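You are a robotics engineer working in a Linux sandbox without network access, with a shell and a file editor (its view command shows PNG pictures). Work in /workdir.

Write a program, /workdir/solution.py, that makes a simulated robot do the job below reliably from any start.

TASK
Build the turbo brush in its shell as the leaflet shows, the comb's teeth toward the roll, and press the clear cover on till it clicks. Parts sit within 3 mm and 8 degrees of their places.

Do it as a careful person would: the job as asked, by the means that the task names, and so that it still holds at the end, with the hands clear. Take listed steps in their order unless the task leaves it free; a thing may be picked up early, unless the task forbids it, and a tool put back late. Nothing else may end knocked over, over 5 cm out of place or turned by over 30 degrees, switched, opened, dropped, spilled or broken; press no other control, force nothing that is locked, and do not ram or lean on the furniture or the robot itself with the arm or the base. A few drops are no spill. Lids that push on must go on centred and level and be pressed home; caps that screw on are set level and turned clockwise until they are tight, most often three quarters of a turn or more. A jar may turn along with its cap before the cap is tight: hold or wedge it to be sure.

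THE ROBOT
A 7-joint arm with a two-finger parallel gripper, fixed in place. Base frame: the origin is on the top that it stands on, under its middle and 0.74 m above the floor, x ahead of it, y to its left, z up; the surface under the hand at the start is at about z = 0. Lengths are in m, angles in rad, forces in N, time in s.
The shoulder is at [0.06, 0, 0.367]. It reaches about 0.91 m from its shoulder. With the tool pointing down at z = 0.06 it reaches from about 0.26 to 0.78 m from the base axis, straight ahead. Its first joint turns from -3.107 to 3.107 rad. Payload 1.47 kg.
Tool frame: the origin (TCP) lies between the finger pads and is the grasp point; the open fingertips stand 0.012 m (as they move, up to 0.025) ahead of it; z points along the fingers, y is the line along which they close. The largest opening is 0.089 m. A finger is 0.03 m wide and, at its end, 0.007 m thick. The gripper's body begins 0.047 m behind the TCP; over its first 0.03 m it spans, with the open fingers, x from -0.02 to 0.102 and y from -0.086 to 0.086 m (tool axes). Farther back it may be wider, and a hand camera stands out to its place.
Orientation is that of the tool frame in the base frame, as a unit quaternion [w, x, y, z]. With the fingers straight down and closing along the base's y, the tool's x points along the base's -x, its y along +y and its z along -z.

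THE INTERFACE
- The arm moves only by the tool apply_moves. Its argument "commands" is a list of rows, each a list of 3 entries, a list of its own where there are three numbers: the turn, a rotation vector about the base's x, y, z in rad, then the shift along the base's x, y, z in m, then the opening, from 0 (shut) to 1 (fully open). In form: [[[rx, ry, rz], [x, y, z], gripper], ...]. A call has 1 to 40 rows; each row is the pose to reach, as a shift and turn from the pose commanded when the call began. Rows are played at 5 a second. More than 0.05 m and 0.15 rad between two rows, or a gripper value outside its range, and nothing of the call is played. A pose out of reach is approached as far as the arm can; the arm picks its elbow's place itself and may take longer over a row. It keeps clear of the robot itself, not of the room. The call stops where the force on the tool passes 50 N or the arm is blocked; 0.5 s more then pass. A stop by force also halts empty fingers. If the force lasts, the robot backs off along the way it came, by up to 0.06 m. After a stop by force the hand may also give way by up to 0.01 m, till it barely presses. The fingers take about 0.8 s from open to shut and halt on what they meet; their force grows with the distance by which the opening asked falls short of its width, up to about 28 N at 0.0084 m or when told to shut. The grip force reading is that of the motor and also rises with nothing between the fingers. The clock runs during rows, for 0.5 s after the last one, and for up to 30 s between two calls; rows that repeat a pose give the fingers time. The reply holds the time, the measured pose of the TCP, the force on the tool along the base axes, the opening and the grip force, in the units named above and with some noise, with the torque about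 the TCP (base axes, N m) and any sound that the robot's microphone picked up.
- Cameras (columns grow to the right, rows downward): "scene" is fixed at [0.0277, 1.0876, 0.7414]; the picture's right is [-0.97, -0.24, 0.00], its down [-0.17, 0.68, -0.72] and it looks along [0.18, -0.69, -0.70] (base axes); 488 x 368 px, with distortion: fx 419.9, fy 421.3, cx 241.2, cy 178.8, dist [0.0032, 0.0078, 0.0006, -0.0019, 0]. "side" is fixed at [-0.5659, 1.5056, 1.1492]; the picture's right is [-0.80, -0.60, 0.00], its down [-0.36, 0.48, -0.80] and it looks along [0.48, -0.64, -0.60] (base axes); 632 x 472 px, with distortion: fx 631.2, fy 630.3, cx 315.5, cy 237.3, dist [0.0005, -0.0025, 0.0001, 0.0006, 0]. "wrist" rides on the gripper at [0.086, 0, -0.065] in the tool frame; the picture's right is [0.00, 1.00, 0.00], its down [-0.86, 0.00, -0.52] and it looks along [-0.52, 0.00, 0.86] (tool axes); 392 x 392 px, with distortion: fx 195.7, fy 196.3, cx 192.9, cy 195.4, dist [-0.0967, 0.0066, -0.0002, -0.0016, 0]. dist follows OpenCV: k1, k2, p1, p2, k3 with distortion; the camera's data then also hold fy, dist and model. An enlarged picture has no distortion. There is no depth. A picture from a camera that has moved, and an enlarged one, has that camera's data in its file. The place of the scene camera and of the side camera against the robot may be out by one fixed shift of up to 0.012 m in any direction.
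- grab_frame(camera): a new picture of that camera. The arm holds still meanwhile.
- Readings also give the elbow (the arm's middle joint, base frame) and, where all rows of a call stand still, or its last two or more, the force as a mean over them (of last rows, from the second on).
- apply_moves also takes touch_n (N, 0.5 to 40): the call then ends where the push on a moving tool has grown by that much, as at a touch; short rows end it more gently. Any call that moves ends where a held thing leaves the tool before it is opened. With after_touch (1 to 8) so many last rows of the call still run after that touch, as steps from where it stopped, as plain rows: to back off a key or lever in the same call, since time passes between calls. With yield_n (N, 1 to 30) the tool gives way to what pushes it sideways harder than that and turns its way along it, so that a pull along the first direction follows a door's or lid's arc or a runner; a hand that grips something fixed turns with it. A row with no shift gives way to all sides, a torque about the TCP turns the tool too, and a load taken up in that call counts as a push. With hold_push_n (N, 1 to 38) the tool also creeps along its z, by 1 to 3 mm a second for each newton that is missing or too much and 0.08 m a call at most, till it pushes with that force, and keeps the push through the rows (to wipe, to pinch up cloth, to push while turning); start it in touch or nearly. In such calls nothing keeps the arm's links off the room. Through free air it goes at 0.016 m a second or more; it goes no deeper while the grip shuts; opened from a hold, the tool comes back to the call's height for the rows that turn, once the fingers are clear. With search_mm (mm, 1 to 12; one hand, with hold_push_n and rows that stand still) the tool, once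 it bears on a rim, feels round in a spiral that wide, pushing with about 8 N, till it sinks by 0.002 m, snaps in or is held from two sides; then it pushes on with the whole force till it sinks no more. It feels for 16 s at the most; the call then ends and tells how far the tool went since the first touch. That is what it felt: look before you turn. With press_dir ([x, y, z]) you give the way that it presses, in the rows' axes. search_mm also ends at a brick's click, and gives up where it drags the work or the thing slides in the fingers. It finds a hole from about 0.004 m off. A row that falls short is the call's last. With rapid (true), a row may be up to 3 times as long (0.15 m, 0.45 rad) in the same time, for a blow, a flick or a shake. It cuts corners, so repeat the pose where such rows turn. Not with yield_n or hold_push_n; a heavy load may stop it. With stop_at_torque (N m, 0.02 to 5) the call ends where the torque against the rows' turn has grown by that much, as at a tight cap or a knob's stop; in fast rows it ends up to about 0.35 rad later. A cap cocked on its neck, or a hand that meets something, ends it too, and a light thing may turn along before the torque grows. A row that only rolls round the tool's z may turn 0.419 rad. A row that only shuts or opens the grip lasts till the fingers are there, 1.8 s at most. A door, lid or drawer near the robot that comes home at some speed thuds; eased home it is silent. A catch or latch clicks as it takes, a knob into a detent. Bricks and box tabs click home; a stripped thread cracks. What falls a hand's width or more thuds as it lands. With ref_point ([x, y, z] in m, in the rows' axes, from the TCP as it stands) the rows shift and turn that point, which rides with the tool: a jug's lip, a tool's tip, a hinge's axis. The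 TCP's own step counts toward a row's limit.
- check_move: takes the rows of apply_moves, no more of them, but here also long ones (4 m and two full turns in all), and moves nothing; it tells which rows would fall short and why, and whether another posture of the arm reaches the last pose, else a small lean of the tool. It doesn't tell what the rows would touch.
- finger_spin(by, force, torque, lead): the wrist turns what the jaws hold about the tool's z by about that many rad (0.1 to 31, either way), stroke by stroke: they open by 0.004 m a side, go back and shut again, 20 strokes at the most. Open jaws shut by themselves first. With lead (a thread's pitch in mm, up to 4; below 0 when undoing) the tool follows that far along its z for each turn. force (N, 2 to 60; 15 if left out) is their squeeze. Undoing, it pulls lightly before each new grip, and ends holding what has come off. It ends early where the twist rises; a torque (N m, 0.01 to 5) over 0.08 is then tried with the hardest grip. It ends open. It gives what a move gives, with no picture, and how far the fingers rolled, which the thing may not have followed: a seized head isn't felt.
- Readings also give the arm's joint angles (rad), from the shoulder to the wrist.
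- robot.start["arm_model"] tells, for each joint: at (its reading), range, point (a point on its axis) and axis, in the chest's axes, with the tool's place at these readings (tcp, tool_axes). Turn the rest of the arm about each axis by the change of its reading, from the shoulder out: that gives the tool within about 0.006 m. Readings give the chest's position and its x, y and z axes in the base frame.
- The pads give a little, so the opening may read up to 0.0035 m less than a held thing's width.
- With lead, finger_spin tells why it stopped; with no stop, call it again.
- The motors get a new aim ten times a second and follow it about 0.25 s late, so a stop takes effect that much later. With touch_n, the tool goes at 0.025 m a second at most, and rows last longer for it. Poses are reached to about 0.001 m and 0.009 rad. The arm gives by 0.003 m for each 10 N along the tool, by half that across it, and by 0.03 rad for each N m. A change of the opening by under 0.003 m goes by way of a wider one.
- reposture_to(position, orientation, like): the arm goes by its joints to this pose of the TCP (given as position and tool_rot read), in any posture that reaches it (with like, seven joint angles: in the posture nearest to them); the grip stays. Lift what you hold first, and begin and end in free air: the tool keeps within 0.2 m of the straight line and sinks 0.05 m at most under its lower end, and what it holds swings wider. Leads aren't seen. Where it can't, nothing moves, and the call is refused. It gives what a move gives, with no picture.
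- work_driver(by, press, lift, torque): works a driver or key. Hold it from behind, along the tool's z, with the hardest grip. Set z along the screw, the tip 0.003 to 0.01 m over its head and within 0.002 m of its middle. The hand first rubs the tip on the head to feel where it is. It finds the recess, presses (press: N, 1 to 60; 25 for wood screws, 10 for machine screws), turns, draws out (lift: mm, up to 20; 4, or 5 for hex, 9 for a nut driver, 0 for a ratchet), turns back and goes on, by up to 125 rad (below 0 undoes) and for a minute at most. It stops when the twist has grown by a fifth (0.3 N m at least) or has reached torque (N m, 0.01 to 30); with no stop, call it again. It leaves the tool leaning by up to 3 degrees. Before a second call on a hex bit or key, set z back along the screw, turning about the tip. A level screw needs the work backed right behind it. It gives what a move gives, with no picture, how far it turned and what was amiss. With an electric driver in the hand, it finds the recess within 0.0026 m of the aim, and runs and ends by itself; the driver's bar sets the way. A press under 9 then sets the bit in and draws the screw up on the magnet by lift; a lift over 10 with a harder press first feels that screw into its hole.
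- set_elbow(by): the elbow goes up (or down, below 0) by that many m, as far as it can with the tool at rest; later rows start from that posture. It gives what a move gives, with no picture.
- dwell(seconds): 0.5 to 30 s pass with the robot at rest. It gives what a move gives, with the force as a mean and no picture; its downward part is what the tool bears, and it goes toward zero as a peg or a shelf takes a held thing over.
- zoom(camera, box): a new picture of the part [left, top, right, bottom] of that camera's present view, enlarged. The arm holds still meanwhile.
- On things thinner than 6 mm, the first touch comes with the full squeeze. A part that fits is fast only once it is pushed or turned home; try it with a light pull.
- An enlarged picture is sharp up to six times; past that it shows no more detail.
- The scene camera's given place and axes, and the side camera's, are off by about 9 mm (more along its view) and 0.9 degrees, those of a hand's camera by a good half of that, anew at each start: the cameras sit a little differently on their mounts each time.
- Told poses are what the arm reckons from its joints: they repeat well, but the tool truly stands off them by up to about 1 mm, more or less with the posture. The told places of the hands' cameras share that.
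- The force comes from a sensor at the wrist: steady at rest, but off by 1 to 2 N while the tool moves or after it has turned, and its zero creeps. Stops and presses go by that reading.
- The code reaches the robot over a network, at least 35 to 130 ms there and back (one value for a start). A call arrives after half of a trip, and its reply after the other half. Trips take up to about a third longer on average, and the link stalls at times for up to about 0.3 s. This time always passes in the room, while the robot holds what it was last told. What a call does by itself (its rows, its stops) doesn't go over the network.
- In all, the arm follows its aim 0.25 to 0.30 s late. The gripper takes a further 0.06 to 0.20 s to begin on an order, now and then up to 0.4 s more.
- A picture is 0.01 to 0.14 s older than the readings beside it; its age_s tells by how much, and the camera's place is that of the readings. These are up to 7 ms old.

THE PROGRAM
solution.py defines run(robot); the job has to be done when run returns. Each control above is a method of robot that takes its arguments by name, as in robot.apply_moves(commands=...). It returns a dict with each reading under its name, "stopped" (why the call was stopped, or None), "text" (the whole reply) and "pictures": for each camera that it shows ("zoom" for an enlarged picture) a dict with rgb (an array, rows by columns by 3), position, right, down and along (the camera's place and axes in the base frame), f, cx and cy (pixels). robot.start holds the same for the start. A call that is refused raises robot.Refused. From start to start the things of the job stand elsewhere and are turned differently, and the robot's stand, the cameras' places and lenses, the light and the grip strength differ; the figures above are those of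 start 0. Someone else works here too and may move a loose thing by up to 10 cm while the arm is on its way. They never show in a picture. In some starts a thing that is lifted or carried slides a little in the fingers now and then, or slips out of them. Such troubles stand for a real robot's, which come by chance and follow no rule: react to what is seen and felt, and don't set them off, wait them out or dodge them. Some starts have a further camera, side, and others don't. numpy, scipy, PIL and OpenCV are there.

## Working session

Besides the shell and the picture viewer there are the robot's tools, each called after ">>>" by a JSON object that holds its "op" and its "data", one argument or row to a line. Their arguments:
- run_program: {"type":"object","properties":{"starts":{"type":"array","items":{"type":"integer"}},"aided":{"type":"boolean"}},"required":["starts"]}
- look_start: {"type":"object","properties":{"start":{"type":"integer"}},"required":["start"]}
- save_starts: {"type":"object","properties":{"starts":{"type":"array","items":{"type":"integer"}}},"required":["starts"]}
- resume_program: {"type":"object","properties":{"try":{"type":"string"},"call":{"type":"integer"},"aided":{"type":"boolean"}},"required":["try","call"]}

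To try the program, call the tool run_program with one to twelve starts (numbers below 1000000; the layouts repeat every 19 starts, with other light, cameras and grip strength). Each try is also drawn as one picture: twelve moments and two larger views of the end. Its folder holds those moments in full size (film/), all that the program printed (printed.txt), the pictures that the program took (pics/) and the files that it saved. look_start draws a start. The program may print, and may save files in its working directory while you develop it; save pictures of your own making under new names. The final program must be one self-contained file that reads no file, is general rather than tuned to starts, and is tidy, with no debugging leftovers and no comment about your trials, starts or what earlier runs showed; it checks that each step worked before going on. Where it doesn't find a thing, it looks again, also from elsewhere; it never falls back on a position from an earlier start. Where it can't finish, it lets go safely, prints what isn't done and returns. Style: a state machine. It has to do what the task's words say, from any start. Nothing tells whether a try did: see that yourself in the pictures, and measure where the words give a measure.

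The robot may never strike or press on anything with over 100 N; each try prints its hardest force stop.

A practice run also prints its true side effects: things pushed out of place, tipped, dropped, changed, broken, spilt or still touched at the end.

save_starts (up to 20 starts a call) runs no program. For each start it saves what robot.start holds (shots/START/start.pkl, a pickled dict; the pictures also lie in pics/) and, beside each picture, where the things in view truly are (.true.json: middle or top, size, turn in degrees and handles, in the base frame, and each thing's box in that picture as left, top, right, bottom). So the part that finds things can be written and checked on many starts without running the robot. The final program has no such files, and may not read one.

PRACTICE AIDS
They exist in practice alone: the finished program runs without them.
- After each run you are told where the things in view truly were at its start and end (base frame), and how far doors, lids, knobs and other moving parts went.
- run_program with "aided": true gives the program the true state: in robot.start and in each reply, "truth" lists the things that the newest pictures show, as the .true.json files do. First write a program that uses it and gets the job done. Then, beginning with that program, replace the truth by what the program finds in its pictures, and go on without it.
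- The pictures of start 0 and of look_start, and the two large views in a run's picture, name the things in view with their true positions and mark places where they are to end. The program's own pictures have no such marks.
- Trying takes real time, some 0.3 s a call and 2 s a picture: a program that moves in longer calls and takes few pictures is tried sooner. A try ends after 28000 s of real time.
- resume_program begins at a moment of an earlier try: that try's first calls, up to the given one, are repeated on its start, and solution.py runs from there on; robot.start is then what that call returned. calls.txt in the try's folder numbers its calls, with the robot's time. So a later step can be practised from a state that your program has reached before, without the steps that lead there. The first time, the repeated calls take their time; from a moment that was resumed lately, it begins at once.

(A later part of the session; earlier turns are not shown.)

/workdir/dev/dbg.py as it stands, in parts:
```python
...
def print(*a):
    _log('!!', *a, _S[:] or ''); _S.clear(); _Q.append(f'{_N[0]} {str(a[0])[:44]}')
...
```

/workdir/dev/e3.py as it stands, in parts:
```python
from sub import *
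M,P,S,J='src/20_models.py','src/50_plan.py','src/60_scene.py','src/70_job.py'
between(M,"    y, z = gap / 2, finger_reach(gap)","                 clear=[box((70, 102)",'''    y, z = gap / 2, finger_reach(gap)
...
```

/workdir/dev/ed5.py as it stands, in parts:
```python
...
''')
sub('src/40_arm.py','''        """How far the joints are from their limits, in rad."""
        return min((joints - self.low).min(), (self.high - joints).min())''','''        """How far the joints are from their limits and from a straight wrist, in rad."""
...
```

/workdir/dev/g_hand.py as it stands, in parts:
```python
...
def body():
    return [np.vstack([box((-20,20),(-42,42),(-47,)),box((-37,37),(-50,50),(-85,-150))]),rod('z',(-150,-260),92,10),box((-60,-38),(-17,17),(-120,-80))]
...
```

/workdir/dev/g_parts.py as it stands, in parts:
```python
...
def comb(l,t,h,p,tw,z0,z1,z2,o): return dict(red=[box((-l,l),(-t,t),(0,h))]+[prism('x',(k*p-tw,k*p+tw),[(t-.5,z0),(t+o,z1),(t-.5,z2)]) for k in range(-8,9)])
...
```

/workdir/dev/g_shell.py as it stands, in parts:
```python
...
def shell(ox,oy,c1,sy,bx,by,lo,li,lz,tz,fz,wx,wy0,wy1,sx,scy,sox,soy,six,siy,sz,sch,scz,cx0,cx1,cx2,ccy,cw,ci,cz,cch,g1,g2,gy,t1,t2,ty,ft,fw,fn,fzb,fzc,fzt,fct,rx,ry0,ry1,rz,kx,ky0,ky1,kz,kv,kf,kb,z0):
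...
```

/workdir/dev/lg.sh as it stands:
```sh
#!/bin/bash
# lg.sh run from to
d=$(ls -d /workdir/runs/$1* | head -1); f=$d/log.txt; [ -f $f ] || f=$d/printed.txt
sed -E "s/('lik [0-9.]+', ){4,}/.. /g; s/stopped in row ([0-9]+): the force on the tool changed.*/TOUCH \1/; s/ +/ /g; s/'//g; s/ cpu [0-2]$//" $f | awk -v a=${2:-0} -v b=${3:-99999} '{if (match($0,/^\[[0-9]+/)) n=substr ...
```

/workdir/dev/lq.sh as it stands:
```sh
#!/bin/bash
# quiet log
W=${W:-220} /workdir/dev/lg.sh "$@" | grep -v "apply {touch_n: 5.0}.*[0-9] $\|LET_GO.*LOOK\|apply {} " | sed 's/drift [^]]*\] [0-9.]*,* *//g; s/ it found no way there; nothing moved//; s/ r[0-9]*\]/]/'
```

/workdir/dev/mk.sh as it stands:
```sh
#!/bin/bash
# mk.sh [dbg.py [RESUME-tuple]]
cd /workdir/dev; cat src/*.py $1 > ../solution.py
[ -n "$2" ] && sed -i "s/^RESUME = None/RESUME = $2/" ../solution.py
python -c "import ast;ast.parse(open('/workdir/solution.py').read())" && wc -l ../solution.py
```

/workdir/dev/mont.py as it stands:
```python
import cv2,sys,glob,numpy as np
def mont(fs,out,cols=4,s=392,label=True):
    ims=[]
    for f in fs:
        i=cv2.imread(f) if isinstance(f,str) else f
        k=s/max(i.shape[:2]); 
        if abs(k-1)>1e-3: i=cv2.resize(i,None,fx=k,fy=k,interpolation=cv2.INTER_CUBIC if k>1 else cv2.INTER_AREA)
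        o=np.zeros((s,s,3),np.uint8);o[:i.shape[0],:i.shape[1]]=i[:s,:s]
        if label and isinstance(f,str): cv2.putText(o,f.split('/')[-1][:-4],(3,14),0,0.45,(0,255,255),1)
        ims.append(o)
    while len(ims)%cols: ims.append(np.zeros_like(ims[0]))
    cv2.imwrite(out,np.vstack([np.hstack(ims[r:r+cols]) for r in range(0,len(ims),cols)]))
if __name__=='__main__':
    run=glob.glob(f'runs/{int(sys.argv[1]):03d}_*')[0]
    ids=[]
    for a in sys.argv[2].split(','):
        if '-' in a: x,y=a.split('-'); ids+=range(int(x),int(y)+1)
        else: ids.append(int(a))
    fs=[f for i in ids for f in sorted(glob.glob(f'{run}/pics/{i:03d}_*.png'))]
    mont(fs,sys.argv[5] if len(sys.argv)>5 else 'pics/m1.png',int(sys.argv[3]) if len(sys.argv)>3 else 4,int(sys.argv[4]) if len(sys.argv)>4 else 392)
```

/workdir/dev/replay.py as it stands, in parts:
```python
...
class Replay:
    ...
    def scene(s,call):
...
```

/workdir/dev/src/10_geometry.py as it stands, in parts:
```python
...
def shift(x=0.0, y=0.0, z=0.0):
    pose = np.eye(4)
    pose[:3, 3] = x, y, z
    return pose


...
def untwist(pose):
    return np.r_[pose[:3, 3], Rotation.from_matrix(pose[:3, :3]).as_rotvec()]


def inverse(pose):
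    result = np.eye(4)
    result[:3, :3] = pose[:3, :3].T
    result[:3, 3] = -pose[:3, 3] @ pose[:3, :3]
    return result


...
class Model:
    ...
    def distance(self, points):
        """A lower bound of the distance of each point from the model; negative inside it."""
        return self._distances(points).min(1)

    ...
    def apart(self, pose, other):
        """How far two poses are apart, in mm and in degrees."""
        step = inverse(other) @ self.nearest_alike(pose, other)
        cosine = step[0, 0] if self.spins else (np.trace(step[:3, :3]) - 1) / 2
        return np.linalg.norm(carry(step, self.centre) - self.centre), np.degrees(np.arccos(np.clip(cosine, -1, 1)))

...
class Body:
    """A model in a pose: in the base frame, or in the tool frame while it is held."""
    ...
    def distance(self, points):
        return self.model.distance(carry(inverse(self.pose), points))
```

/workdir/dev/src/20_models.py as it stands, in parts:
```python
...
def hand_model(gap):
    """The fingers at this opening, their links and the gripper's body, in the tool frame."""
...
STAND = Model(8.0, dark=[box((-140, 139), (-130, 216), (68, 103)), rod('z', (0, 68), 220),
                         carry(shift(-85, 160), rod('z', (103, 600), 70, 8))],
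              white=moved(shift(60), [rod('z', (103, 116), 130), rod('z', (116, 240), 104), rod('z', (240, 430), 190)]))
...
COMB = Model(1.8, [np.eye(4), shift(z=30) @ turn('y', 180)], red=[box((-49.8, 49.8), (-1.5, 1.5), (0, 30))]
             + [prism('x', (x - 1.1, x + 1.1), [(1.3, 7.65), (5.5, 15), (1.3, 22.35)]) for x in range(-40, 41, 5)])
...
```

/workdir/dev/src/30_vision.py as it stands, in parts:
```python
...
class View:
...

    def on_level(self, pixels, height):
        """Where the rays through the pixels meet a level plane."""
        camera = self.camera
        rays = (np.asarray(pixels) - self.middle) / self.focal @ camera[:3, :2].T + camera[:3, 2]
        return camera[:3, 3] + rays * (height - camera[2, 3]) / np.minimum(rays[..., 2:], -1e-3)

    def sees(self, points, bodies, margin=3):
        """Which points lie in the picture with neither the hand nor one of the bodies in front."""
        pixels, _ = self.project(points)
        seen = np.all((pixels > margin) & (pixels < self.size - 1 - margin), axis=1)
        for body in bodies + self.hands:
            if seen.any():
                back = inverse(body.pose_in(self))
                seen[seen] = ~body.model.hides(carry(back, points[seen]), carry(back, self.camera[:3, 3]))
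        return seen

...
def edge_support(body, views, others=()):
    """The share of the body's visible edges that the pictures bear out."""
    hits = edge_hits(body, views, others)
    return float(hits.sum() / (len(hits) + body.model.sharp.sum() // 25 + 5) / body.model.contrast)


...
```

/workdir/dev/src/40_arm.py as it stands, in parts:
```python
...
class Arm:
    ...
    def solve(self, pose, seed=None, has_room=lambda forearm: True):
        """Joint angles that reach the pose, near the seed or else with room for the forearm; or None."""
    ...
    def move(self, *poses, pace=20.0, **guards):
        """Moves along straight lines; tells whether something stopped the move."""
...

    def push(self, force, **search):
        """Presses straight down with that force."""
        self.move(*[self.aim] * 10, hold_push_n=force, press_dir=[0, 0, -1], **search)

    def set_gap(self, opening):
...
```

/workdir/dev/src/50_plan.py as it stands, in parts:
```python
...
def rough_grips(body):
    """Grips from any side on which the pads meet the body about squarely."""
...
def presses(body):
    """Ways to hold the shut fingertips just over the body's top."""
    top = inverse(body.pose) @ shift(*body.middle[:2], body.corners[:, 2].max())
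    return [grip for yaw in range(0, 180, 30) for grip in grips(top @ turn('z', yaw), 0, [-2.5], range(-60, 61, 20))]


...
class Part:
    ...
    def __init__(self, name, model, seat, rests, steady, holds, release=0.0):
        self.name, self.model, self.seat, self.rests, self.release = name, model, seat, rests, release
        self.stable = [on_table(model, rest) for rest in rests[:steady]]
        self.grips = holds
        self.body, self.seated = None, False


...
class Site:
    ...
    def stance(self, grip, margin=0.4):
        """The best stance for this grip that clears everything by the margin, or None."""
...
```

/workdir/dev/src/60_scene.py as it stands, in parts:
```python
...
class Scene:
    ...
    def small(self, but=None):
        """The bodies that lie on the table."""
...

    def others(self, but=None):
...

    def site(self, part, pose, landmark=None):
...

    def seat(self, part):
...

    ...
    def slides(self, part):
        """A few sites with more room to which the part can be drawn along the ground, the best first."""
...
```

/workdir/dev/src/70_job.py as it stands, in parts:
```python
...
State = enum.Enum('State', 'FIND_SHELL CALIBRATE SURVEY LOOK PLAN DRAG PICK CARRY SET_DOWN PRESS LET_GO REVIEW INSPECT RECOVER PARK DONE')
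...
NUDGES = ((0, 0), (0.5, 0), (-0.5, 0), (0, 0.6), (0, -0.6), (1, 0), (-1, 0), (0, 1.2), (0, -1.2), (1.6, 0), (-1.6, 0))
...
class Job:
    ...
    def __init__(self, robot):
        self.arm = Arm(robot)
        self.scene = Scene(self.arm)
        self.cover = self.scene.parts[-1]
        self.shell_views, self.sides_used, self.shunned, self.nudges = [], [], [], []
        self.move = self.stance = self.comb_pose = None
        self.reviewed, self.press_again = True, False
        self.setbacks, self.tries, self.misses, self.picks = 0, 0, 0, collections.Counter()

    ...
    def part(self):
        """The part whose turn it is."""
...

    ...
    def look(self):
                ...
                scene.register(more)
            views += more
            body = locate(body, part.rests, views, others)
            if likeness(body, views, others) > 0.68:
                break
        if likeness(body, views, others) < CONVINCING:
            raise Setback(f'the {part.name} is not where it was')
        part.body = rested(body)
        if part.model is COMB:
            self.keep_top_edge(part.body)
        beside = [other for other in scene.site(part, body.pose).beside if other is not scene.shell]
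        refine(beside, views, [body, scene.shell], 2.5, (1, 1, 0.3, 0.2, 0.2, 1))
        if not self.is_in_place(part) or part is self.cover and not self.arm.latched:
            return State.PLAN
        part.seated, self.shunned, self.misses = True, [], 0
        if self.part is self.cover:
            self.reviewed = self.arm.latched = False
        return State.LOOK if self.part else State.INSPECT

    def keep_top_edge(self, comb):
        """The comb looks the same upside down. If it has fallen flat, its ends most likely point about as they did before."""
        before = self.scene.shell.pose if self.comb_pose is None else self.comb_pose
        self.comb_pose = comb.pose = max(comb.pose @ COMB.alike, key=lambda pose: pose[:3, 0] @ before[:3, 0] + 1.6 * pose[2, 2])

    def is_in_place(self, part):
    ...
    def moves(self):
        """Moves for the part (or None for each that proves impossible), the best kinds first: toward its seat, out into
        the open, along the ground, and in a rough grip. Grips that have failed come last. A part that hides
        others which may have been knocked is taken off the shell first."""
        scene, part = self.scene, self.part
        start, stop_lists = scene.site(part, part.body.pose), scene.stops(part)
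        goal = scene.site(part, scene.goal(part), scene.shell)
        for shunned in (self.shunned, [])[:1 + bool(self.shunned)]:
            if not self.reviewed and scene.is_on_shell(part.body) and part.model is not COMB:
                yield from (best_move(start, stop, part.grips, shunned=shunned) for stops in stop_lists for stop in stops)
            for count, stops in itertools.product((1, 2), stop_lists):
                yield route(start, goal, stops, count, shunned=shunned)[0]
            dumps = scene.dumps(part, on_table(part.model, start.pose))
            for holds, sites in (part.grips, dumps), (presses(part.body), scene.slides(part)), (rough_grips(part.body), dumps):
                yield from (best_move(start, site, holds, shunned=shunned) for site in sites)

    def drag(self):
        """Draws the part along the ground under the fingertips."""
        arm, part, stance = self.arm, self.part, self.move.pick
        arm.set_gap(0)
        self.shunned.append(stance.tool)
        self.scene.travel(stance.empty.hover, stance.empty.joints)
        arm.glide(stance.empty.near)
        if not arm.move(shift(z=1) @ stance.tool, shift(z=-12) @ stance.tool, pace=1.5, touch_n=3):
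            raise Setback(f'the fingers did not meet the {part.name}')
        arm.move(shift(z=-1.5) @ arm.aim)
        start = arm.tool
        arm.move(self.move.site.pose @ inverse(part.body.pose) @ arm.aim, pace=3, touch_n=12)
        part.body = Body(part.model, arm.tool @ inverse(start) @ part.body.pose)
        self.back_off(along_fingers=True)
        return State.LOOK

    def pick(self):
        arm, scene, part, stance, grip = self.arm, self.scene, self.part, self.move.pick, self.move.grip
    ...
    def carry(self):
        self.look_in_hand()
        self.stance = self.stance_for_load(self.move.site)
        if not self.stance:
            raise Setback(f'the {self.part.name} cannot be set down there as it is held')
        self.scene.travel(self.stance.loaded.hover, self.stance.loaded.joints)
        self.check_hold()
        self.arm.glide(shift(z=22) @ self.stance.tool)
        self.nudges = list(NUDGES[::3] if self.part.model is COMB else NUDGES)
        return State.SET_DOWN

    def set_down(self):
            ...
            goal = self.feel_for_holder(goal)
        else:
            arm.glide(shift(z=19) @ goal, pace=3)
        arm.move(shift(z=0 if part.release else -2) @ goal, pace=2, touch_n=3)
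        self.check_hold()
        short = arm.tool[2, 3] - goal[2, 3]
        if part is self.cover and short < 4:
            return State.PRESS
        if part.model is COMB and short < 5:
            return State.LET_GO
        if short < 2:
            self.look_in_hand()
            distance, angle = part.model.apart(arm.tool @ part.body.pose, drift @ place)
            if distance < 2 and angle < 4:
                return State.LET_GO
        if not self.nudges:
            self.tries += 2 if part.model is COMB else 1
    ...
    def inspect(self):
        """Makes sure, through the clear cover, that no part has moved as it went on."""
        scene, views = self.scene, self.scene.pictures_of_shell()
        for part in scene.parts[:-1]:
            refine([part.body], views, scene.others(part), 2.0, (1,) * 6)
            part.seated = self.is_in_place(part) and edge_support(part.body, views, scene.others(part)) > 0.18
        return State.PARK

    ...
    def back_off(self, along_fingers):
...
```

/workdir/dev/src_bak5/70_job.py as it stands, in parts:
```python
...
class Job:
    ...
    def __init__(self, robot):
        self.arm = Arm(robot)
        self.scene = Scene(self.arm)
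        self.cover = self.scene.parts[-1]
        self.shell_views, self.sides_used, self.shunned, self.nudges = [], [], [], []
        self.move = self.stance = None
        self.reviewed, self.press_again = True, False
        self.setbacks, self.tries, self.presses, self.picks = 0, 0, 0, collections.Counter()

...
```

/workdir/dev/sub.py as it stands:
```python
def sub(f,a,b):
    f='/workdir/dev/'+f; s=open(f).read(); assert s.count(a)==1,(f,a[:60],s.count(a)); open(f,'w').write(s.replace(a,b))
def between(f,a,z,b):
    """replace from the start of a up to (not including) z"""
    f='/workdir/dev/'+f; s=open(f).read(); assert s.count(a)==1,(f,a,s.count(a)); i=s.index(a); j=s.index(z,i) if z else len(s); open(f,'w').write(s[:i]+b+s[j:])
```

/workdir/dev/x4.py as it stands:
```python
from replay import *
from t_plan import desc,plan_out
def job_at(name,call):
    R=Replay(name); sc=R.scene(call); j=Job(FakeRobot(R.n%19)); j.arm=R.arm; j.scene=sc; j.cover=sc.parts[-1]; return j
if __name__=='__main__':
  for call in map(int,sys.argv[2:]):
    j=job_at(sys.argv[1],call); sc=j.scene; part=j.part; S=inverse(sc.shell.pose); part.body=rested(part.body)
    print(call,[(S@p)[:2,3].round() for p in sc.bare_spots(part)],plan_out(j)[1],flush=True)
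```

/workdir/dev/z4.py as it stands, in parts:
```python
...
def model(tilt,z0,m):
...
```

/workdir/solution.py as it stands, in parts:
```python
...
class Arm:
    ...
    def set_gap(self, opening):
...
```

```bash
cd /workdir/dev; export OMP_NUM_THREADS=1 OPENBLAS_NUM_THREADS=1; W=170 ./lq.sh 042_start17 715 760 | grep -v "REVIEW\|RECOVER" | cut -c1-170 | head -14; cat > z6.py <<'E'
from x4 import *
j=job_at('042_start17',352); sc=j.scene; S=inverse(sc.shell.pose); part=j.part
m=next(filter(None,j.moves())); st=m.site.stance(m.grip.shut); print(untwist(m.grip.pose)[:3], st.tool, j.arm.solve(st.tool))
for up in 0,3,6,9:
    tool=shift(z=up)@st.tool; hand=hand_model(3); P=carry(tool,np.vstack([hand.corners,hand.cloud])); d=sc.large[0].distance(P); k=d.argmin()
    cl=carry(inverse(tool),STAND.cloud); e=hand.distance(cl)
    print(up,d.min().round(1),P[k],carry(inverse(tool),P[k]),e.min().round(1),cl[e.argmin()], [round(hand.distance(carry(inverse(tool)@b.pose,b.model.cloud)).min(),1) for b in sc.small(part)][:7])
E
python z6.py
```

```text
[723 t1236] LOOK comb [130.22 156.98 0.97 -1.3 0.63 101.75] off seat [258.2 101.8] [loc 0.74] -> PLAN
[729 t1236] PLAN comb cost 4.6 w 3.0 seat True grip [35.57 0. 46.97] lean 11 10 to [ 0. -69. 13.] -> PICK cpu 12
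[738 t1266] PICK comb gap 3.3 [edge 0.39, edge 0.64] -> CARRY
[743 t1275] CARRY comb [hand 0.56 [-0.2 -0.6 0.8 0.5 -0.1 -0.6]] -> SET_DOWN
[747 t1278] apply {touch_n: 3} [ 32.55 -67.65 78.62] F [-0.2 -0. 0.2] T [ 0.01 -0.04 -0. ] 2.6 
[748 t1280] apply {touch_n: 2} [ 27.04 -67.47 78.33] F [ 0.9 0. -0.4] T [ 0.01 -0.09 -0. ] 2.6 TOUCH 10
[749 t1283] apply {touch_n: 3} [ 32.82 -67.24 68.32] F [ 0.3 0.1 -0.2] T [-0.03 0.04 0. ] 2.6 
[750 t1286] apply {touch_n: 3} [ 32.3 -67.64 63.52] F [-0.1 -0.1 0.9] T [ 0.05 0.03 -0.01] 2.6 TOUCH 5
[750 t1287] SET_DOWN comb [hand 0.67 [-0.1 -0.3 0.9 -0.5 -2.2 0.6], ] -> LET_GO
[35.57  0.   46.97] [[   0.      1.     -0.    188.62]
 [   0.99   -0.      0.17 -141.08]
 [   0.17   -0.     -0.99   60.07]
 [   0.      0.      0.      1.  ]] [-0.75  0.07  0.01  3.04  0.7   0.2  -3.  ]
0 6.7 [ 145.69 -132.68  109.23] [ 16.5 -43.  -47. ] 8.3 [ 16.26 -49.69 -30.06] [np.float64(5.5), np.float64(104.0), np.float64(99.8), np.float64(74.0), np.float64(16.1), np.float64(88.3), np.float64(167.4)]
3 9.2 [ 140.3  -139.15   99.91] [  8.   -48.36 -35.97] 8.1 [ 15.75 -49.69 -27.1 ] [np.float64(8.2), np.float64(106.5), np.float64(102.8), np.float64(73.5), np.float64(16.6), np.float64(91.2), np.float64(167.4)]
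6 9.2 [ 140.3  -139.15  102.91] [  8.   -48.36 -35.97] 8.4 [ 16.43 -49.69 -31.04] [np.float64(10.6), np.float64(109.1), np.float64(105.7), np.float64(73.0), np.float64(17.1), np.float64(94.2), np.float64(167.4)]
9 9.2 [ 140.3  -139.15  105.91] [  8.   -48.36 -35.97] 7.9 [ 15.92 -49.69 -28.09] [np.float64(13.4), np.float64(111.6), np.float64(108.7), np.float64(72.5), np.float64(17.6), np.float64(97.2), np.float64(167.4)]
```

```bash
cd /workdir/dev; python - <<'E'
from sub import *
f='src/70_job.py'
sub(f,"self.nudges = list(NUDGES[::3] if self.part.model is COMB else NUDGES)","self.nudges = [nudge for nudge in NUDGES if self.part.model is not COMB or not nudge[0]]")
sub(f,"if part.model is COMB and short < 5:","if part.model is COMB and short < 7.5:")
sub(f,"""            part.seated = self.is_in_place(part) and edge_support(part.body, views, scene.others(part)) > 0.18
""","""            distance, angle = part.model.apart(part.body.pose, scene.seat(part))
            part.seated = distance < 3 and angle < 8 and edge_support(part.body, views, scene.others(part)) > 0.18
""")
sub(f,"""        arm.move(shift(z=-1.5) @ arm.aim)
        start = arm.tool
        arm.move(self.move.site.pose @ inverse(part.body.pose) @ arm.aim, pace=3, touch_n=12)
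        part.body = Body(part.model, arm.tool @ inverse(start) @ part.body.pose)
""","""        arm.push(10)
        arm.push(10, self.move.site.pose @ inverse(part.body.pose) @ arm.aim)
        part.body = None
""")
sub(f,"""        self.back_off(along_fingers=True)
        return State.LOOK

    def pick""","""        self.back_off(along_fingers=True)
        return State.SURVEY

    def pick""")
sub(f,"(part.grips, dumps), (presses(part.body), scene.slides(part)), (rough_grips(part.body), dumps):","(part.grips, dumps), (rough_grips(part.body), dumps), (presses(part.body), scene.slides(part)):")
sub(f,"the open, along the ground, and in a rough grip.","the open, in a rough grip, and along the ground.")
sub('src/40_arm.py','''    def push(self, force, **search):
        """Presses straight down with that force."""
        self.move(*[self.aim] * 10, hold_push_n=force, press_dir=[0, 0, -1], **search)
''','''    def push(self, force, *path):
        """Presses straight down with that force, on the spot or along the path."""
        self.move(*path or [self.aim] * 10, pace=1.5, hold_push_n=force, press_dir=[0, 0, -1])
''')
E
grep -n "def heading\|heading(" src/*.py; python - <<'E'
import re,glob
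s=''.join(open(f).read() for f in sorted(glob.glob('/workdir/dev/src/*.py')))
for n in set(re.findall(r'def (\w+)',s))|set(re.findall(r'^([A-Z_]+)\b',s,re.M)):
    if len(re.findall(r'\b'+n+r'\b',s))<2: print(n,end=' ')
E
```

```text
src/10_geometry.py:52:def heading(pose):
heading find_shell press set_down park calibrate review inspect let_go survey drag recover on_level plan 
```

```bash
cd /workdir/dev; python - <<'E'
from sub import *
import re
s=open('src/10_geometry.py').read(); i=s.index('def heading'); k=s.index('def box'); h=s[i:k]; open('src/10_geometry.py','w').write(s[:i]+s[k:])
s=open('src/30_vision.py').read(); i=s.index('    def on_level'); k=s.index('    def sees'); open('src/30_vision.py','w').write(s[:i]+s[k:])
open('devlib.py','a').write('\n'+h)
E
python -c "
from mont import mont
import glob
f=sorted(glob.glob('/workdir/runs/043_start4/pics/*zoom.png'))[-4:]+sorted(glob.glob('/workdir/runs/043_start1/pics/*zoom.png'))[-2:]
import cv2; print([cv2.imread(x).shape for x in f])
mont(f,'/workdir/pics/m1.png',3,660)"
```

```text
[(392, 392, 3), (392, 392, 3), (392, 392, 3), (392, 392, 3), (392, 392, 3), (392, 392, 3)]
```

View /workdir/pics/m1.png

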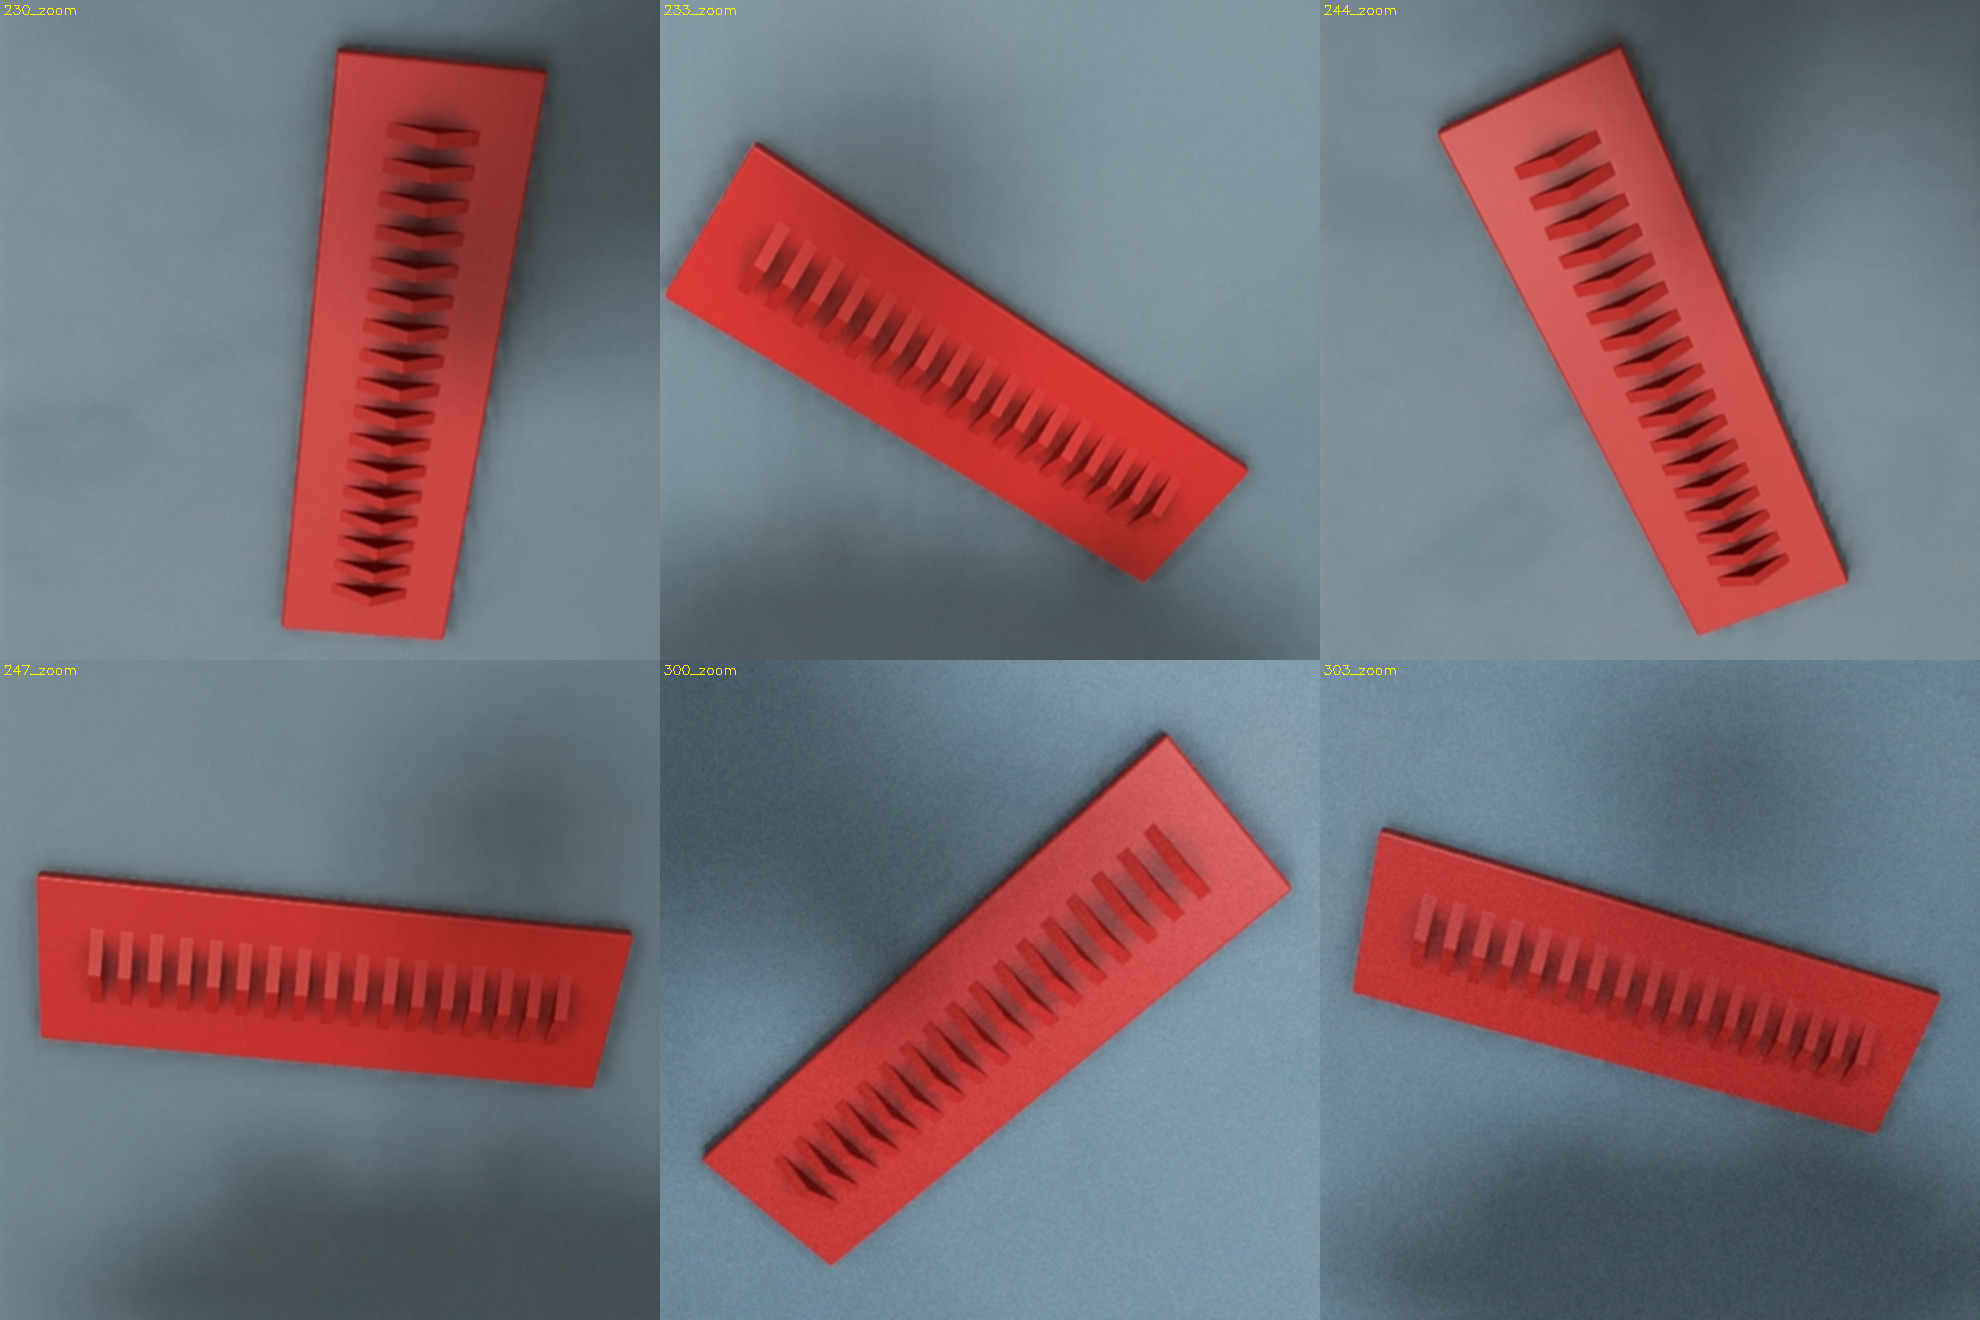

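```bash
cd /workdir/dev; python - <<'E'
from sub import *
f='src/70_job.py'
sub(f,"self.move = self.stance = self.comb_pose = None","self.move = self.stance = None")
sub(f,"self.keep_top_edge(part.body)","self.keep_top_edge(part)")
sub(f,"""        before = self.scene.shell.pose if self.comb_pose is None else self.comb_pose
        self.comb_pose = comb.pose = max(comb.pose @ COMB.alike, key=lambda pose: pose[:3, 0] @ before[:3, 0] + 1.6 * pose[2, 2])
""","""        before = self.scene.shell.pose if comb.last_pose is None else comb.last_pose
        comb.last_pose = comb.body.pose = max(comb.body.pose @ COMB.alike, key=lambda pose: pose[:3, 0] @ before[:3, 0] + 1.6 * pose[2, 2])
""")
sub(f,"""        if part.model is COMB:
            self.comb_pose = part.body.pose
""","""        part.last_pose = part.body.pose
""")
sub(f,"""                part.body = None
                arm.set_gap(4)""","""                part.body, part.last_pose = None, arm.tool @ part.body.pose
                arm.set_gap(4)""")
sub('src/50_plan.py',"self.body, self.seated = None, False","self.body, self.last_pose, self.seated = None, None, False")
E
./mk.sh dbg.py; python -m pyflakes ../solution.py 2>/dev/null | head; awk 'length>140' src/*.py | wc -l; awk '{ if (length>m) m=length } END {print m}' src/*.py
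```

```text
2015 ../solution.py
2
145
```

>>> {"op": "run_program", "data": {
  "starts": [220,221,222,223,224,225,226,227,228,229]
}}

```text
start 220: the program ran to its end; ended at 645 s after 431 calls; force stops 0; side effects: none; picture: runs/044_start220/film.png
truly, at the start (base frame, m): red comb middle [0.709, 0.067, 0.024], turned 25.0 degrees; bearing block middle [0.846, 0.18, 0.013], turned 35.0 degrees; bearing block middle [0.74, 0.164, 0.013], turned 73.0 degrees; small brush roll middle [0.289, 0.145, 0.034], turned 0.0 degrees; green turbine middle [0.288, 0.225, 0.034], turned 0.0 degrees; orange gear middle [0.244, 0.315, 0.034], turned 0.0 degrees; hose neck middle [0.564, 0.309, 0.019], turned -40.0 degrees; clear turbo brush cover middle [0.778, 0.286, 0.029], turned -4.0 degrees; axle board middle [0.289, 0.239, 0.019], turned 0.0 degrees; turbo brush leaflet middle [0.505, 0.485, 0.133], turned 0.0 degrees; turbo brush shell middle [0.505, 0.158, 0.026], turned 0.0 degrees
truly, at the end (base frame, m): red comb middle [0.505, 0.09, 0.028], turned 0.0 degrees; bearing block middle [0.573, 0.112, 0.026], turned -180.0 degrees; bearing block middle [0.437, 0.111, 0.026], turned 0.0 degrees; small brush roll middle [0.506, 0.111, 0.028], turned 0.0 degrees; green turbine middle [0.489, 0.169, 0.036], turned 0.0 degrees; orange gear middle [0.449, 0.142, 0.036], turned -180.0 degrees; hose neck middle [0.505, 0.231, 0.035], turned 0.0 degrees; clear turbo brush cover middle [0.505, 0.144, 0.05], turned 0.0 degrees; turbo brush shell middle [0.505, 0.158, 0.026], turned 0.0 degrees; axle board middle [0.289, 0.24, 0.019], turned 0.0 degrees; comb board middle [0.721, 0.04, 0.011], turned 25.0 degrees; turbo brush leaflet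 middle [0.505, 0.485, 0.133], turned 0.0 degrees
0 setbacks; 431 The brush is built and its cover is on.

start 221: the program ran to its end; ended at 764 s after 503 calls; force stops 0; side effects: none; picture: runs/044_start221/film.png
truly, at the start (base frame, m): red comb middle [0.229, -0.46, 0.024], turned -93.0 degrees; bearing block middle [0.13, -0.137, 0.013], turned 6.0 degrees; bearing block middle [0.286, -0.417, 0.013], turned 95.0 degrees; small brush roll middle [0.212, 0.047, 0.034], turned -98.0 degrees; green turbine middle [0.292, 0.038, 0.034], turned -98.0 degrees; orange gear middle [0.386, 0.069, 0.034], turned -98.0 degrees; hose neck middle [0.472, 0.07, 0.023], turned -128.0 degrees; clear turbo brush cover middle [0.378, -0.426, 0.029], turned -91.0 degrees; turbo brush leaflet middle [0.568, -0.243, 0.133], turned -91.0 degrees; axle board middle [0.306, 0.034, 0.019], turned -98.0 degrees; turbo brush shell middle [0.258, -0.205, 0.026], turned -90.0 degrees
truly, at the end (base frame, m): red comb middle [0.191, -0.204, 0.028], turned -90.0 degrees; bearing block middle [0.211, -0.273, 0.026], turned 90.0 degrees; bearing block middle [0.212, -0.137, 0.026], turned 90.0 degrees; small brush roll middle [0.211, -0.205, 0.028], turned -90.0 degrees; green turbine middle [0.269, -0.188, 0.036], turned -90.0 degrees; orange gear middle [0.242, -0.149, 0.036], turned 89.0 degrees; hose neck middle [0.331, -0.205, 0.035], turned -90.0 degrees; clear turbo brush cover middle [0.244, -0.205, 0.05], turned -91.0 degrees; turbo brush shell middle [0.258, -0.205, 0.026], turned -90.0 degrees; axle board middle [0.306, 0.034, 0.019], turned -98.0 degrees; turbo brush leaflet middle [0.568, -0.243, 0.133], turned -91.0 degrees; comb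 board middle [0.199, -0.458, 0.011], turned -93.0 degrees
0 setbacks; 503 The brush is built and its cover is on.

start 222: the program ran to its end; ended at 586 s after 408 calls; force stops 0; side effects: none; picture: runs/044_start222/film.png
truly, at the start (base frame, m): red comb middle [0.693, 0.166, 0.024], turned -8.0 degrees; bearing block middle [0.526, 0.087, 0.013], turned -74.0 degrees; bearing block middle [0.67, 0.232, 0.013], turned 73.0 degrees; small brush roll middle [0.268, 0.232, 0.034], turned 6.0 degrees; green turbine middle [0.258, 0.311, 0.034], turned 6.0 degrees; orange gear middle [0.205, 0.396, 0.034], turned 6.0 degrees; hose neck middle [0.416, 0.39, 0.019], turned -45.0 degrees; clear turbo brush cover middle [0.738, 0.362, 0.029], turned 7.0 degrees; comb board middle [0.689, 0.136, 0.011], turned -8.0 degrees; turbo brush shell middle [0.505, 0.258, 0.026], turned 0.0 degrees
truly, at the end (base frame, m): red comb middle [0.506, 0.191, 0.028], turned 0.0 degrees; bearing block middle [0.437, 0.211, 0.026], turned -180.0 degrees; bearing block middle [0.573, 0.212, 0.026], turned -180.0 degrees; small brush roll middle [0.506, 0.211, 0.028], turned 0.0 degrees; green turbine middle [0.488, 0.269, 0.036], turned 0.0 degrees; orange gear middle [0.449, 0.242, 0.036], turned -179.0 degrees; hose neck middle [0.505, 0.33, 0.035], turned 0.0 degrees; clear turbo brush cover middle [0.505, 0.244, 0.05], turned 0.0 degrees; turbo brush shell middle [0.505, 0.258, 0.026], turned 0.0 degrees; comb board middle [0.689, 0.136, 0.011], turned -8.0 degrees; axle board middle [0.258, 0.326, 0.019], turned 6.0 degrees; turbo brush leaflet middle [0.505, 0.586, 0.133], turned 0.0 degrees
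0 setbacks; 408 The brush is built and its cover is on.

start 223: the program ran to its end; ended at 674 s after 476 calls; force stops 0; side effects: none; picture: runs/044_start223/film.png
truly, at the start (base frame, m): red comb middle [0.257, -0.092, 0.024], turned -147.0 degrees; bearing block middle [0.229, 0.158, 0.013], turned -25.0 degrees; bearing block middle [0.314, 0.123, 0.013], turned -83.0 degrees; small brush roll middle [0.521, 0.364, 0.034], turned -146.0 degrees; green turbine middle [0.566, 0.299, 0.034], turned -146.0 degrees; orange gear middle [0.652, 0.248, 0.034], turned -146.0 degrees; hose neck middle [0.818, 0.143, 0.019], turned -143.0 degrees; clear turbo brush cover middle [0.364, -0.156, 0.029], turned -136.0 degrees; turbo brush shell middle [0.462, 0.097, 0.026], turned -135.0 degrees; turbo brush leaflet middle [0.651, -0.162, 0.133], turned -137.0 degrees; comb board middle [0.241, -0.067, 0.011], turned -147.0 degrees
truly, at the end (base frame, m): red comb middle [0.415, 0.145, 0.028], turned -135.0 degrees; bearing block middle [0.477, 0.178, 0.026], turned -135.0 degrees; bearing block middle [0.381, 0.082, 0.026], turned -135.0 degrees; small brush roll middle [0.429, 0.13, 0.028], turned -135.0 degrees; green turbine middle [0.482, 0.101, 0.036], turned -135.0 degrees; orange gear middle [0.49, 0.148, 0.036], turned -135.0 degrees; hose neck middle [0.513, 0.046, 0.035], turned -135.0 degrees; clear turbo brush cover middle [0.452, 0.107, 0.05], turned -135.0 degrees; turbo brush shell middle [0.462, 0.097, 0.026], turned -135.0 degrees; axle board middle [0.573, 0.286, 0.019], turned -146.0 degrees; comb board middle [0.24, -0.066, 0.011], turned -147.0 degrees; turbo brush leaflet middle [0.651, -0.162, 0.133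], turned -137.0 degrees
0 setbacks; 476 The brush is built and its cover is on.

start 224: the program ran to its end; ended at 694 s after 459 calls; force stops 0; side effects: none; picture: runs/044_start224/film.png
truly, at the start (base frame, m): red comb middle [0.136, -0.431, 0.024], turned -106.0 degrees; bearing block middle [0.428, -0.238, 0.013], turned -140.0 degrees; bearing block middle [0.097, -0.297, 0.013], turned -29.0 degrees; small brush roll middle [0.2, 0.003, 0.034], turned -88.0 degrees; green turbine middle [0.28, 0.007, 0.034], turned -88.0 degrees; orange gear middle [0.369, 0.053, 0.034], turned -88.0 degrees; hose neck middle [0.429, 0.146, 0.019], turned -70.0 degrees; clear turbo brush cover middle [0.298, -0.458, 0.029], turned -111.0 degrees; turbo brush leaflet middle [0.569, -0.144, 0.133], turned -92.0 degrees; axle board middle [0.295, 0.006, 0.019], turned -88.0 degrees; turbo brush shell middle [0.258, -0.205, 0.026], turned -90.0 degrees
truly, at the end (base frame, m): red comb middle [0.191, -0.204, 0.028], turned -90.0 degrees; bearing block middle [0.212, -0.272, 0.026], turned 90.0 degrees; bearing block middle [0.211, -0.137, 0.026], turned 90.0 degrees; small brush roll middle [0.211, -0.204, 0.028], turned -90.0 degrees; green turbine middle [0.269, -0.188, 0.036], turned -90.0 degrees; orange gear middle [0.241, -0.148, 0.036], turned -90.0 degrees; hose neck middle [0.33, -0.204, 0.035], turned -90.0 degrees; clear turbo brush cover middle [0.244, -0.205, 0.05], turned -90.0 degrees; turbo brush shell middle [0.258, -0.204, 0.026], turned -90.0 degrees; axle board middle [0.295, 0.006, 0.019], turned -88.0 degrees; turbo brush leaflet middle [0.569, -0.144, 0.133], turned -92.0 degrees; comb board middle [0.107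, -0.423, 0.011], turned -106.0 degrees
0 setbacks; 459 The brush is built and its cover is on.

start 225: the program ran to its end; ended at 739 s after 483 calls; force stops 0; side effects: none; picture: runs/044_start225/film.png
truly, at the start (base frame, m): red comb middle [0.383, 0.023, 0.024], turned -134.0 degrees; bearing block middle [0.386, 0.124, 0.022], turned -98.0 degrees; bearing block middle [0.626, 0.251, 0.013], turned -86.0 degrees; small brush roll middle [0.629, 0.437, 0.034], turned -136.0 degrees; green turbine middle [0.686, 0.381, 0.034], turned -136.0 degrees; orange gear middle [0.78, 0.346, 0.034], turned -136.0 degrees; hose neck middle [0.643, 0.043, 0.019], turned 126.0 degrees; clear turbo brush cover middle [0.472, -0.074, 0.029], turned -138.0 degrees
truly, at the end (base frame, m): red comb middle [0.485, 0.215, 0.028], turned -135.0 degrees; bearing block middle [0.452, 0.153, 0.026], turned -135.0 degrees; bearing block middle [0.548, 0.248, 0.026], turned 45.0 degrees; small brush roll middle [0.5, 0.201, 0.028], turned -135.0 degrees; green turbine middle [0.552, 0.171, 0.036], turned -135.0 degrees; orange gear middle [0.562, 0.219, 0.036], turned -136.0 degrees; hose neck middle [0.584, 0.116, 0.035], turned -135.0 degrees; clear turbo brush cover middle [0.523, 0.178, 0.05], turned -135.0 degrees; turbo brush shell middle [0.533, 0.168, 0.026], turned -135.0 degrees; comb board middle [0.362, 0.044, 0.011], turned -134.0 degrees; axle board middle [0.697, 0.368, 0.019], turned -136.0 degrees; turbo brush leaflet middle [0.756, -0.056, 0.133], turned -134.0 degrees
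0 setbacks; 483 The brush is built and its cover is on.

start 226: the program ran to its end; ended at 761 s after 474 calls; force stops 0; side effects: none; picture: runs/044_start226/film.png
truly, at the start (base frame, m): red comb middle [0.155, -0.364, 0.024], turned -121.0 degrees; bearing block middle [0.313, -0.227, 0.013], turned -67.0 degrees; bearing block middle [0.251, -0.244, 0.013], turned -27.0 degrees; small brush roll middle [0.208, 0.106, 0.034], turned -89.0 degrees; green turbine middle [0.288, 0.109, 0.034], turned -89.0 degrees; orange gear middle [0.378, 0.153, 0.034], turned -89.0 degrees; hose neck middle [0.436, 0.259, 0.019], turned -3.0 degrees; clear turbo brush cover middle [0.324, -0.372, 0.029], turned -105.0 degrees; turbo brush leaflet middle [0.583, -0.167, 0.133], turned -89.0 degrees; turbo brush shell middle [0.258, -0.105, 0.026], turned -90.0 degrees; comb board middle [0.129, -0.349, 0.011], turned -121.0 degrees; white cone deck middle [0.382, -0.56, 0.01], turned -90.0 degrees
truly, at the end (base frame, m): red comb middle [0.191, -0.105, 0.028], turned -90.0 degrees; bearing block middle [0.211, -0.038, 0.026], turned 90.0 degrees; bearing block middle [0.211, -0.174, 0.026], turned -90.0 degrees; small brush roll middle [0.211, -0.106, 0.028], turned -90.0 degrees; green turbine middle [0.269, -0.088, 0.036], turned -90.0 degrees; orange gear middle [0.242, -0.049, 0.036], turned 90.0 degrees; hose neck middle [0.331, -0.105, 0.035], turned -90.0 degrees; clear turbo brush cover middle [0.244, -0.105, 0.05], turned -90.0 degrees; turbo brush shell middle [0.258, -0.105, 0.026], turned -90.0 degrees; axle board middle [0.303, 0.107, 0.019], turned -89.0 degrees; comb board middle [0.129, -0.349, 0.011], turned -121.0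 degrees; turbo brush leaflet middle [0.583, -0.167, 0.133], turned -89.0 degrees
0 setbacks; 474 The brush is built and its cover is on.

start 227: the program ran to its end; ended at 783 s after 497 calls; force stops 0; side effects: none; picture: runs/044_start227/film.png
truly, at the start (base frame, m): red comb middle [0.766, 0.041, 0.024], turned -24.0 degrees; bearing block middle [0.676, 0.071, 0.008], turned -114.0 degrees; bearing block middle [0.641, 0.071, 0.013], turned 31.0 degrees; small brush roll middle [0.284, 0.078, 0.034], turned 7.0 degrees; green turbine middle [0.273, 0.157, 0.034], turned 7.0 degrees; orange gear middle [0.219, 0.241, 0.034], turned 7.0 degrees; hose neck middle [0.166, 0.336, 0.019], turned 104.0 degrees; clear turbo brush cover middle [0.764, 0.212, 0.029], turned -95.0 degrees; turbo brush shell middle [0.505, 0.108, 0.026], turned 0.0 degrees; comb board middle [0.754, 0.014, 0.011], turned -24.0 degrees
truly, at the end (base frame, m): red comb middle [0.505, 0.041, 0.028], turned 0.0 degrees; bearing block middle [0.573, 0.061, 0.026], turned 180.0 degrees; bearing block middle [0.437, 0.062, 0.026], turned 180.0 degrees; small brush roll middle [0.505, 0.061, 0.028], turned 0.0 degrees; green turbine middle [0.489, 0.119, 0.036], turned 0.0 degrees; orange gear middle [0.45, 0.092, 0.036], turned 179.0 degrees; hose neck middle [0.506, 0.181, 0.035], turned 180.0 degrees; clear turbo brush cover middle [0.505, 0.094, 0.05], turned 0.0 degrees; turbo brush shell middle [0.505, 0.108, 0.026], turned 0.0 degrees; axle board middle [0.273, 0.172, 0.019], turned 7.0 degrees; turbo brush leaflet middle [0.499, 0.429, 0.133], turned -1.0 degrees; comb board middle [0.754, 0.014, 0.011], turned -24.0 degrees
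0 setbacks; 497 The brush is built and its cover is on.

start 228: the program ran to its end; ended at 887 s after 614 calls; force stops 0; side effects: none; picture: runs/044_start228/film.png
truly, at the start (base frame, m): red comb middle [0.257, 0.267, 0.024], turned -82.0 degrees; bearing block middle [0.119, 0.349, 0.013], turned 123.0 degrees; bearing block middle [0.273, 0.167, 0.004], turned 48.0 degrees; small brush roll middle [0.155, 0.693, 0.034], turned -87.0 degrees; green turbine middle [0.234, 0.698, 0.034], turned -87.0 degrees; orange gear middle [0.322, 0.746, 0.034], turned -87.0 degrees; hose neck middle [0.102, 0.511, 0.019], turned -112.0 degrees; clear turbo brush cover middle [0.397, 0.288, 0.029], turned -84.0 degrees; turbo brush shell middle [0.258, 0.495, 0.026], turned -90.0 degrees; comb board middle [0.227, 0.262, 0.011], turned -82.0 degrees; turbo brush leaflet middle [0.586, 0.495, 0.133], turned -90.0 degrees; axle board middle [0.249, 0.697, 0.019], turned -87.0 degrees
truly, at the end (base frame, m): red comb middle [0.191, 0.496, 0.028], turned -90.0 degrees; bearing block middle [0.212, 0.427, 0.026], turned 90.0 degrees; bearing block middle [0.212, 0.563, 0.026], turned 90.0 degrees; small brush roll middle [0.211, 0.495, 0.028], turned -90.0 degrees; green turbine middle [0.269, 0.513, 0.036], turned -90.0 degrees; orange gear middle [0.242, 0.552, 0.036], turned 90.0 degrees; hose neck middle [0.33, 0.495, 0.035], turned -90.0 degrees; clear turbo brush cover middle [0.244, 0.495, 0.05], turned -90.0 degrees; turbo brush shell middle [0.258, 0.495, 0.026], turned -90.0 degrees; axle board middle [0.25, 0.698, 0.019], turned -88.0 degrees; comb board middle [0.227, 0.262, 0.011], turned -82.0 degrees; turbo brush leaflet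 middle [0.586, 0.495, 0.133], turned -90.0 degrees
1 setbacks; 614 The brush is built and its cover is on.

start 229: the program ran to its end; ended at 740 s after 491 calls; force stops 0; side effects: none; picture: runs/044_start229/film.png
truly, at the start (base frame, m): red comb middle [0.358, -0.052, 0.024], turned -142.0 degrees; bearing block middle [0.297, -0.09, 0.022], turned -148.0 degrees; bearing block middle [0.505, 0.026, 0.004], turned 10.0 degrees; small brush roll middle [0.67, 0.322, 0.034], turned -133.0 degrees; green turbine middle [0.729, 0.269, 0.034], turned -133.0 degrees; orange gear middle [0.825, 0.239, 0.034], turned -133.0 degrees; hose neck middle [0.585, 0.423, 0.019], turned 46.0 degrees; clear turbo brush cover middle [0.465, -0.201, 0.029], turned 131.0 degrees; turbo brush shell middle [0.532, 0.167, 0.026], turned -135.0 degrees
truly, at the end (base frame, m): red comb middle [0.485, 0.215, 0.028], turned -135.0 degrees; bearing block middle [0.452, 0.152, 0.026], turned -135.0 degrees; bearing block middle [0.548, 0.248, 0.026], turned -135.0 degrees; small brush roll middle [0.5, 0.201, 0.028], turned -135.0 degrees; green turbine middle [0.553, 0.171, 0.036], turned -135.0 degrees; orange gear middle [0.561, 0.218, 0.036], turned 45.0 degrees; hose neck middle [0.585, 0.116, 0.035], turned -135.0 degrees; clear turbo brush cover middle [0.523, 0.177, 0.05], turned -135.0 degrees; turbo brush shell middle [0.533, 0.168, 0.026], turned -135.0 degrees; axle board middle [0.74, 0.257, 0.019], turned -133.0 degrees; comb board middle [0.34, -0.028, 0.011], turned -142.0 degrees; turbo brush leaflet middle [0.764, -0.064, 0.133], turned -135.0 degrees
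0 setbacks; 491 The brush is built and its cover is on.
```

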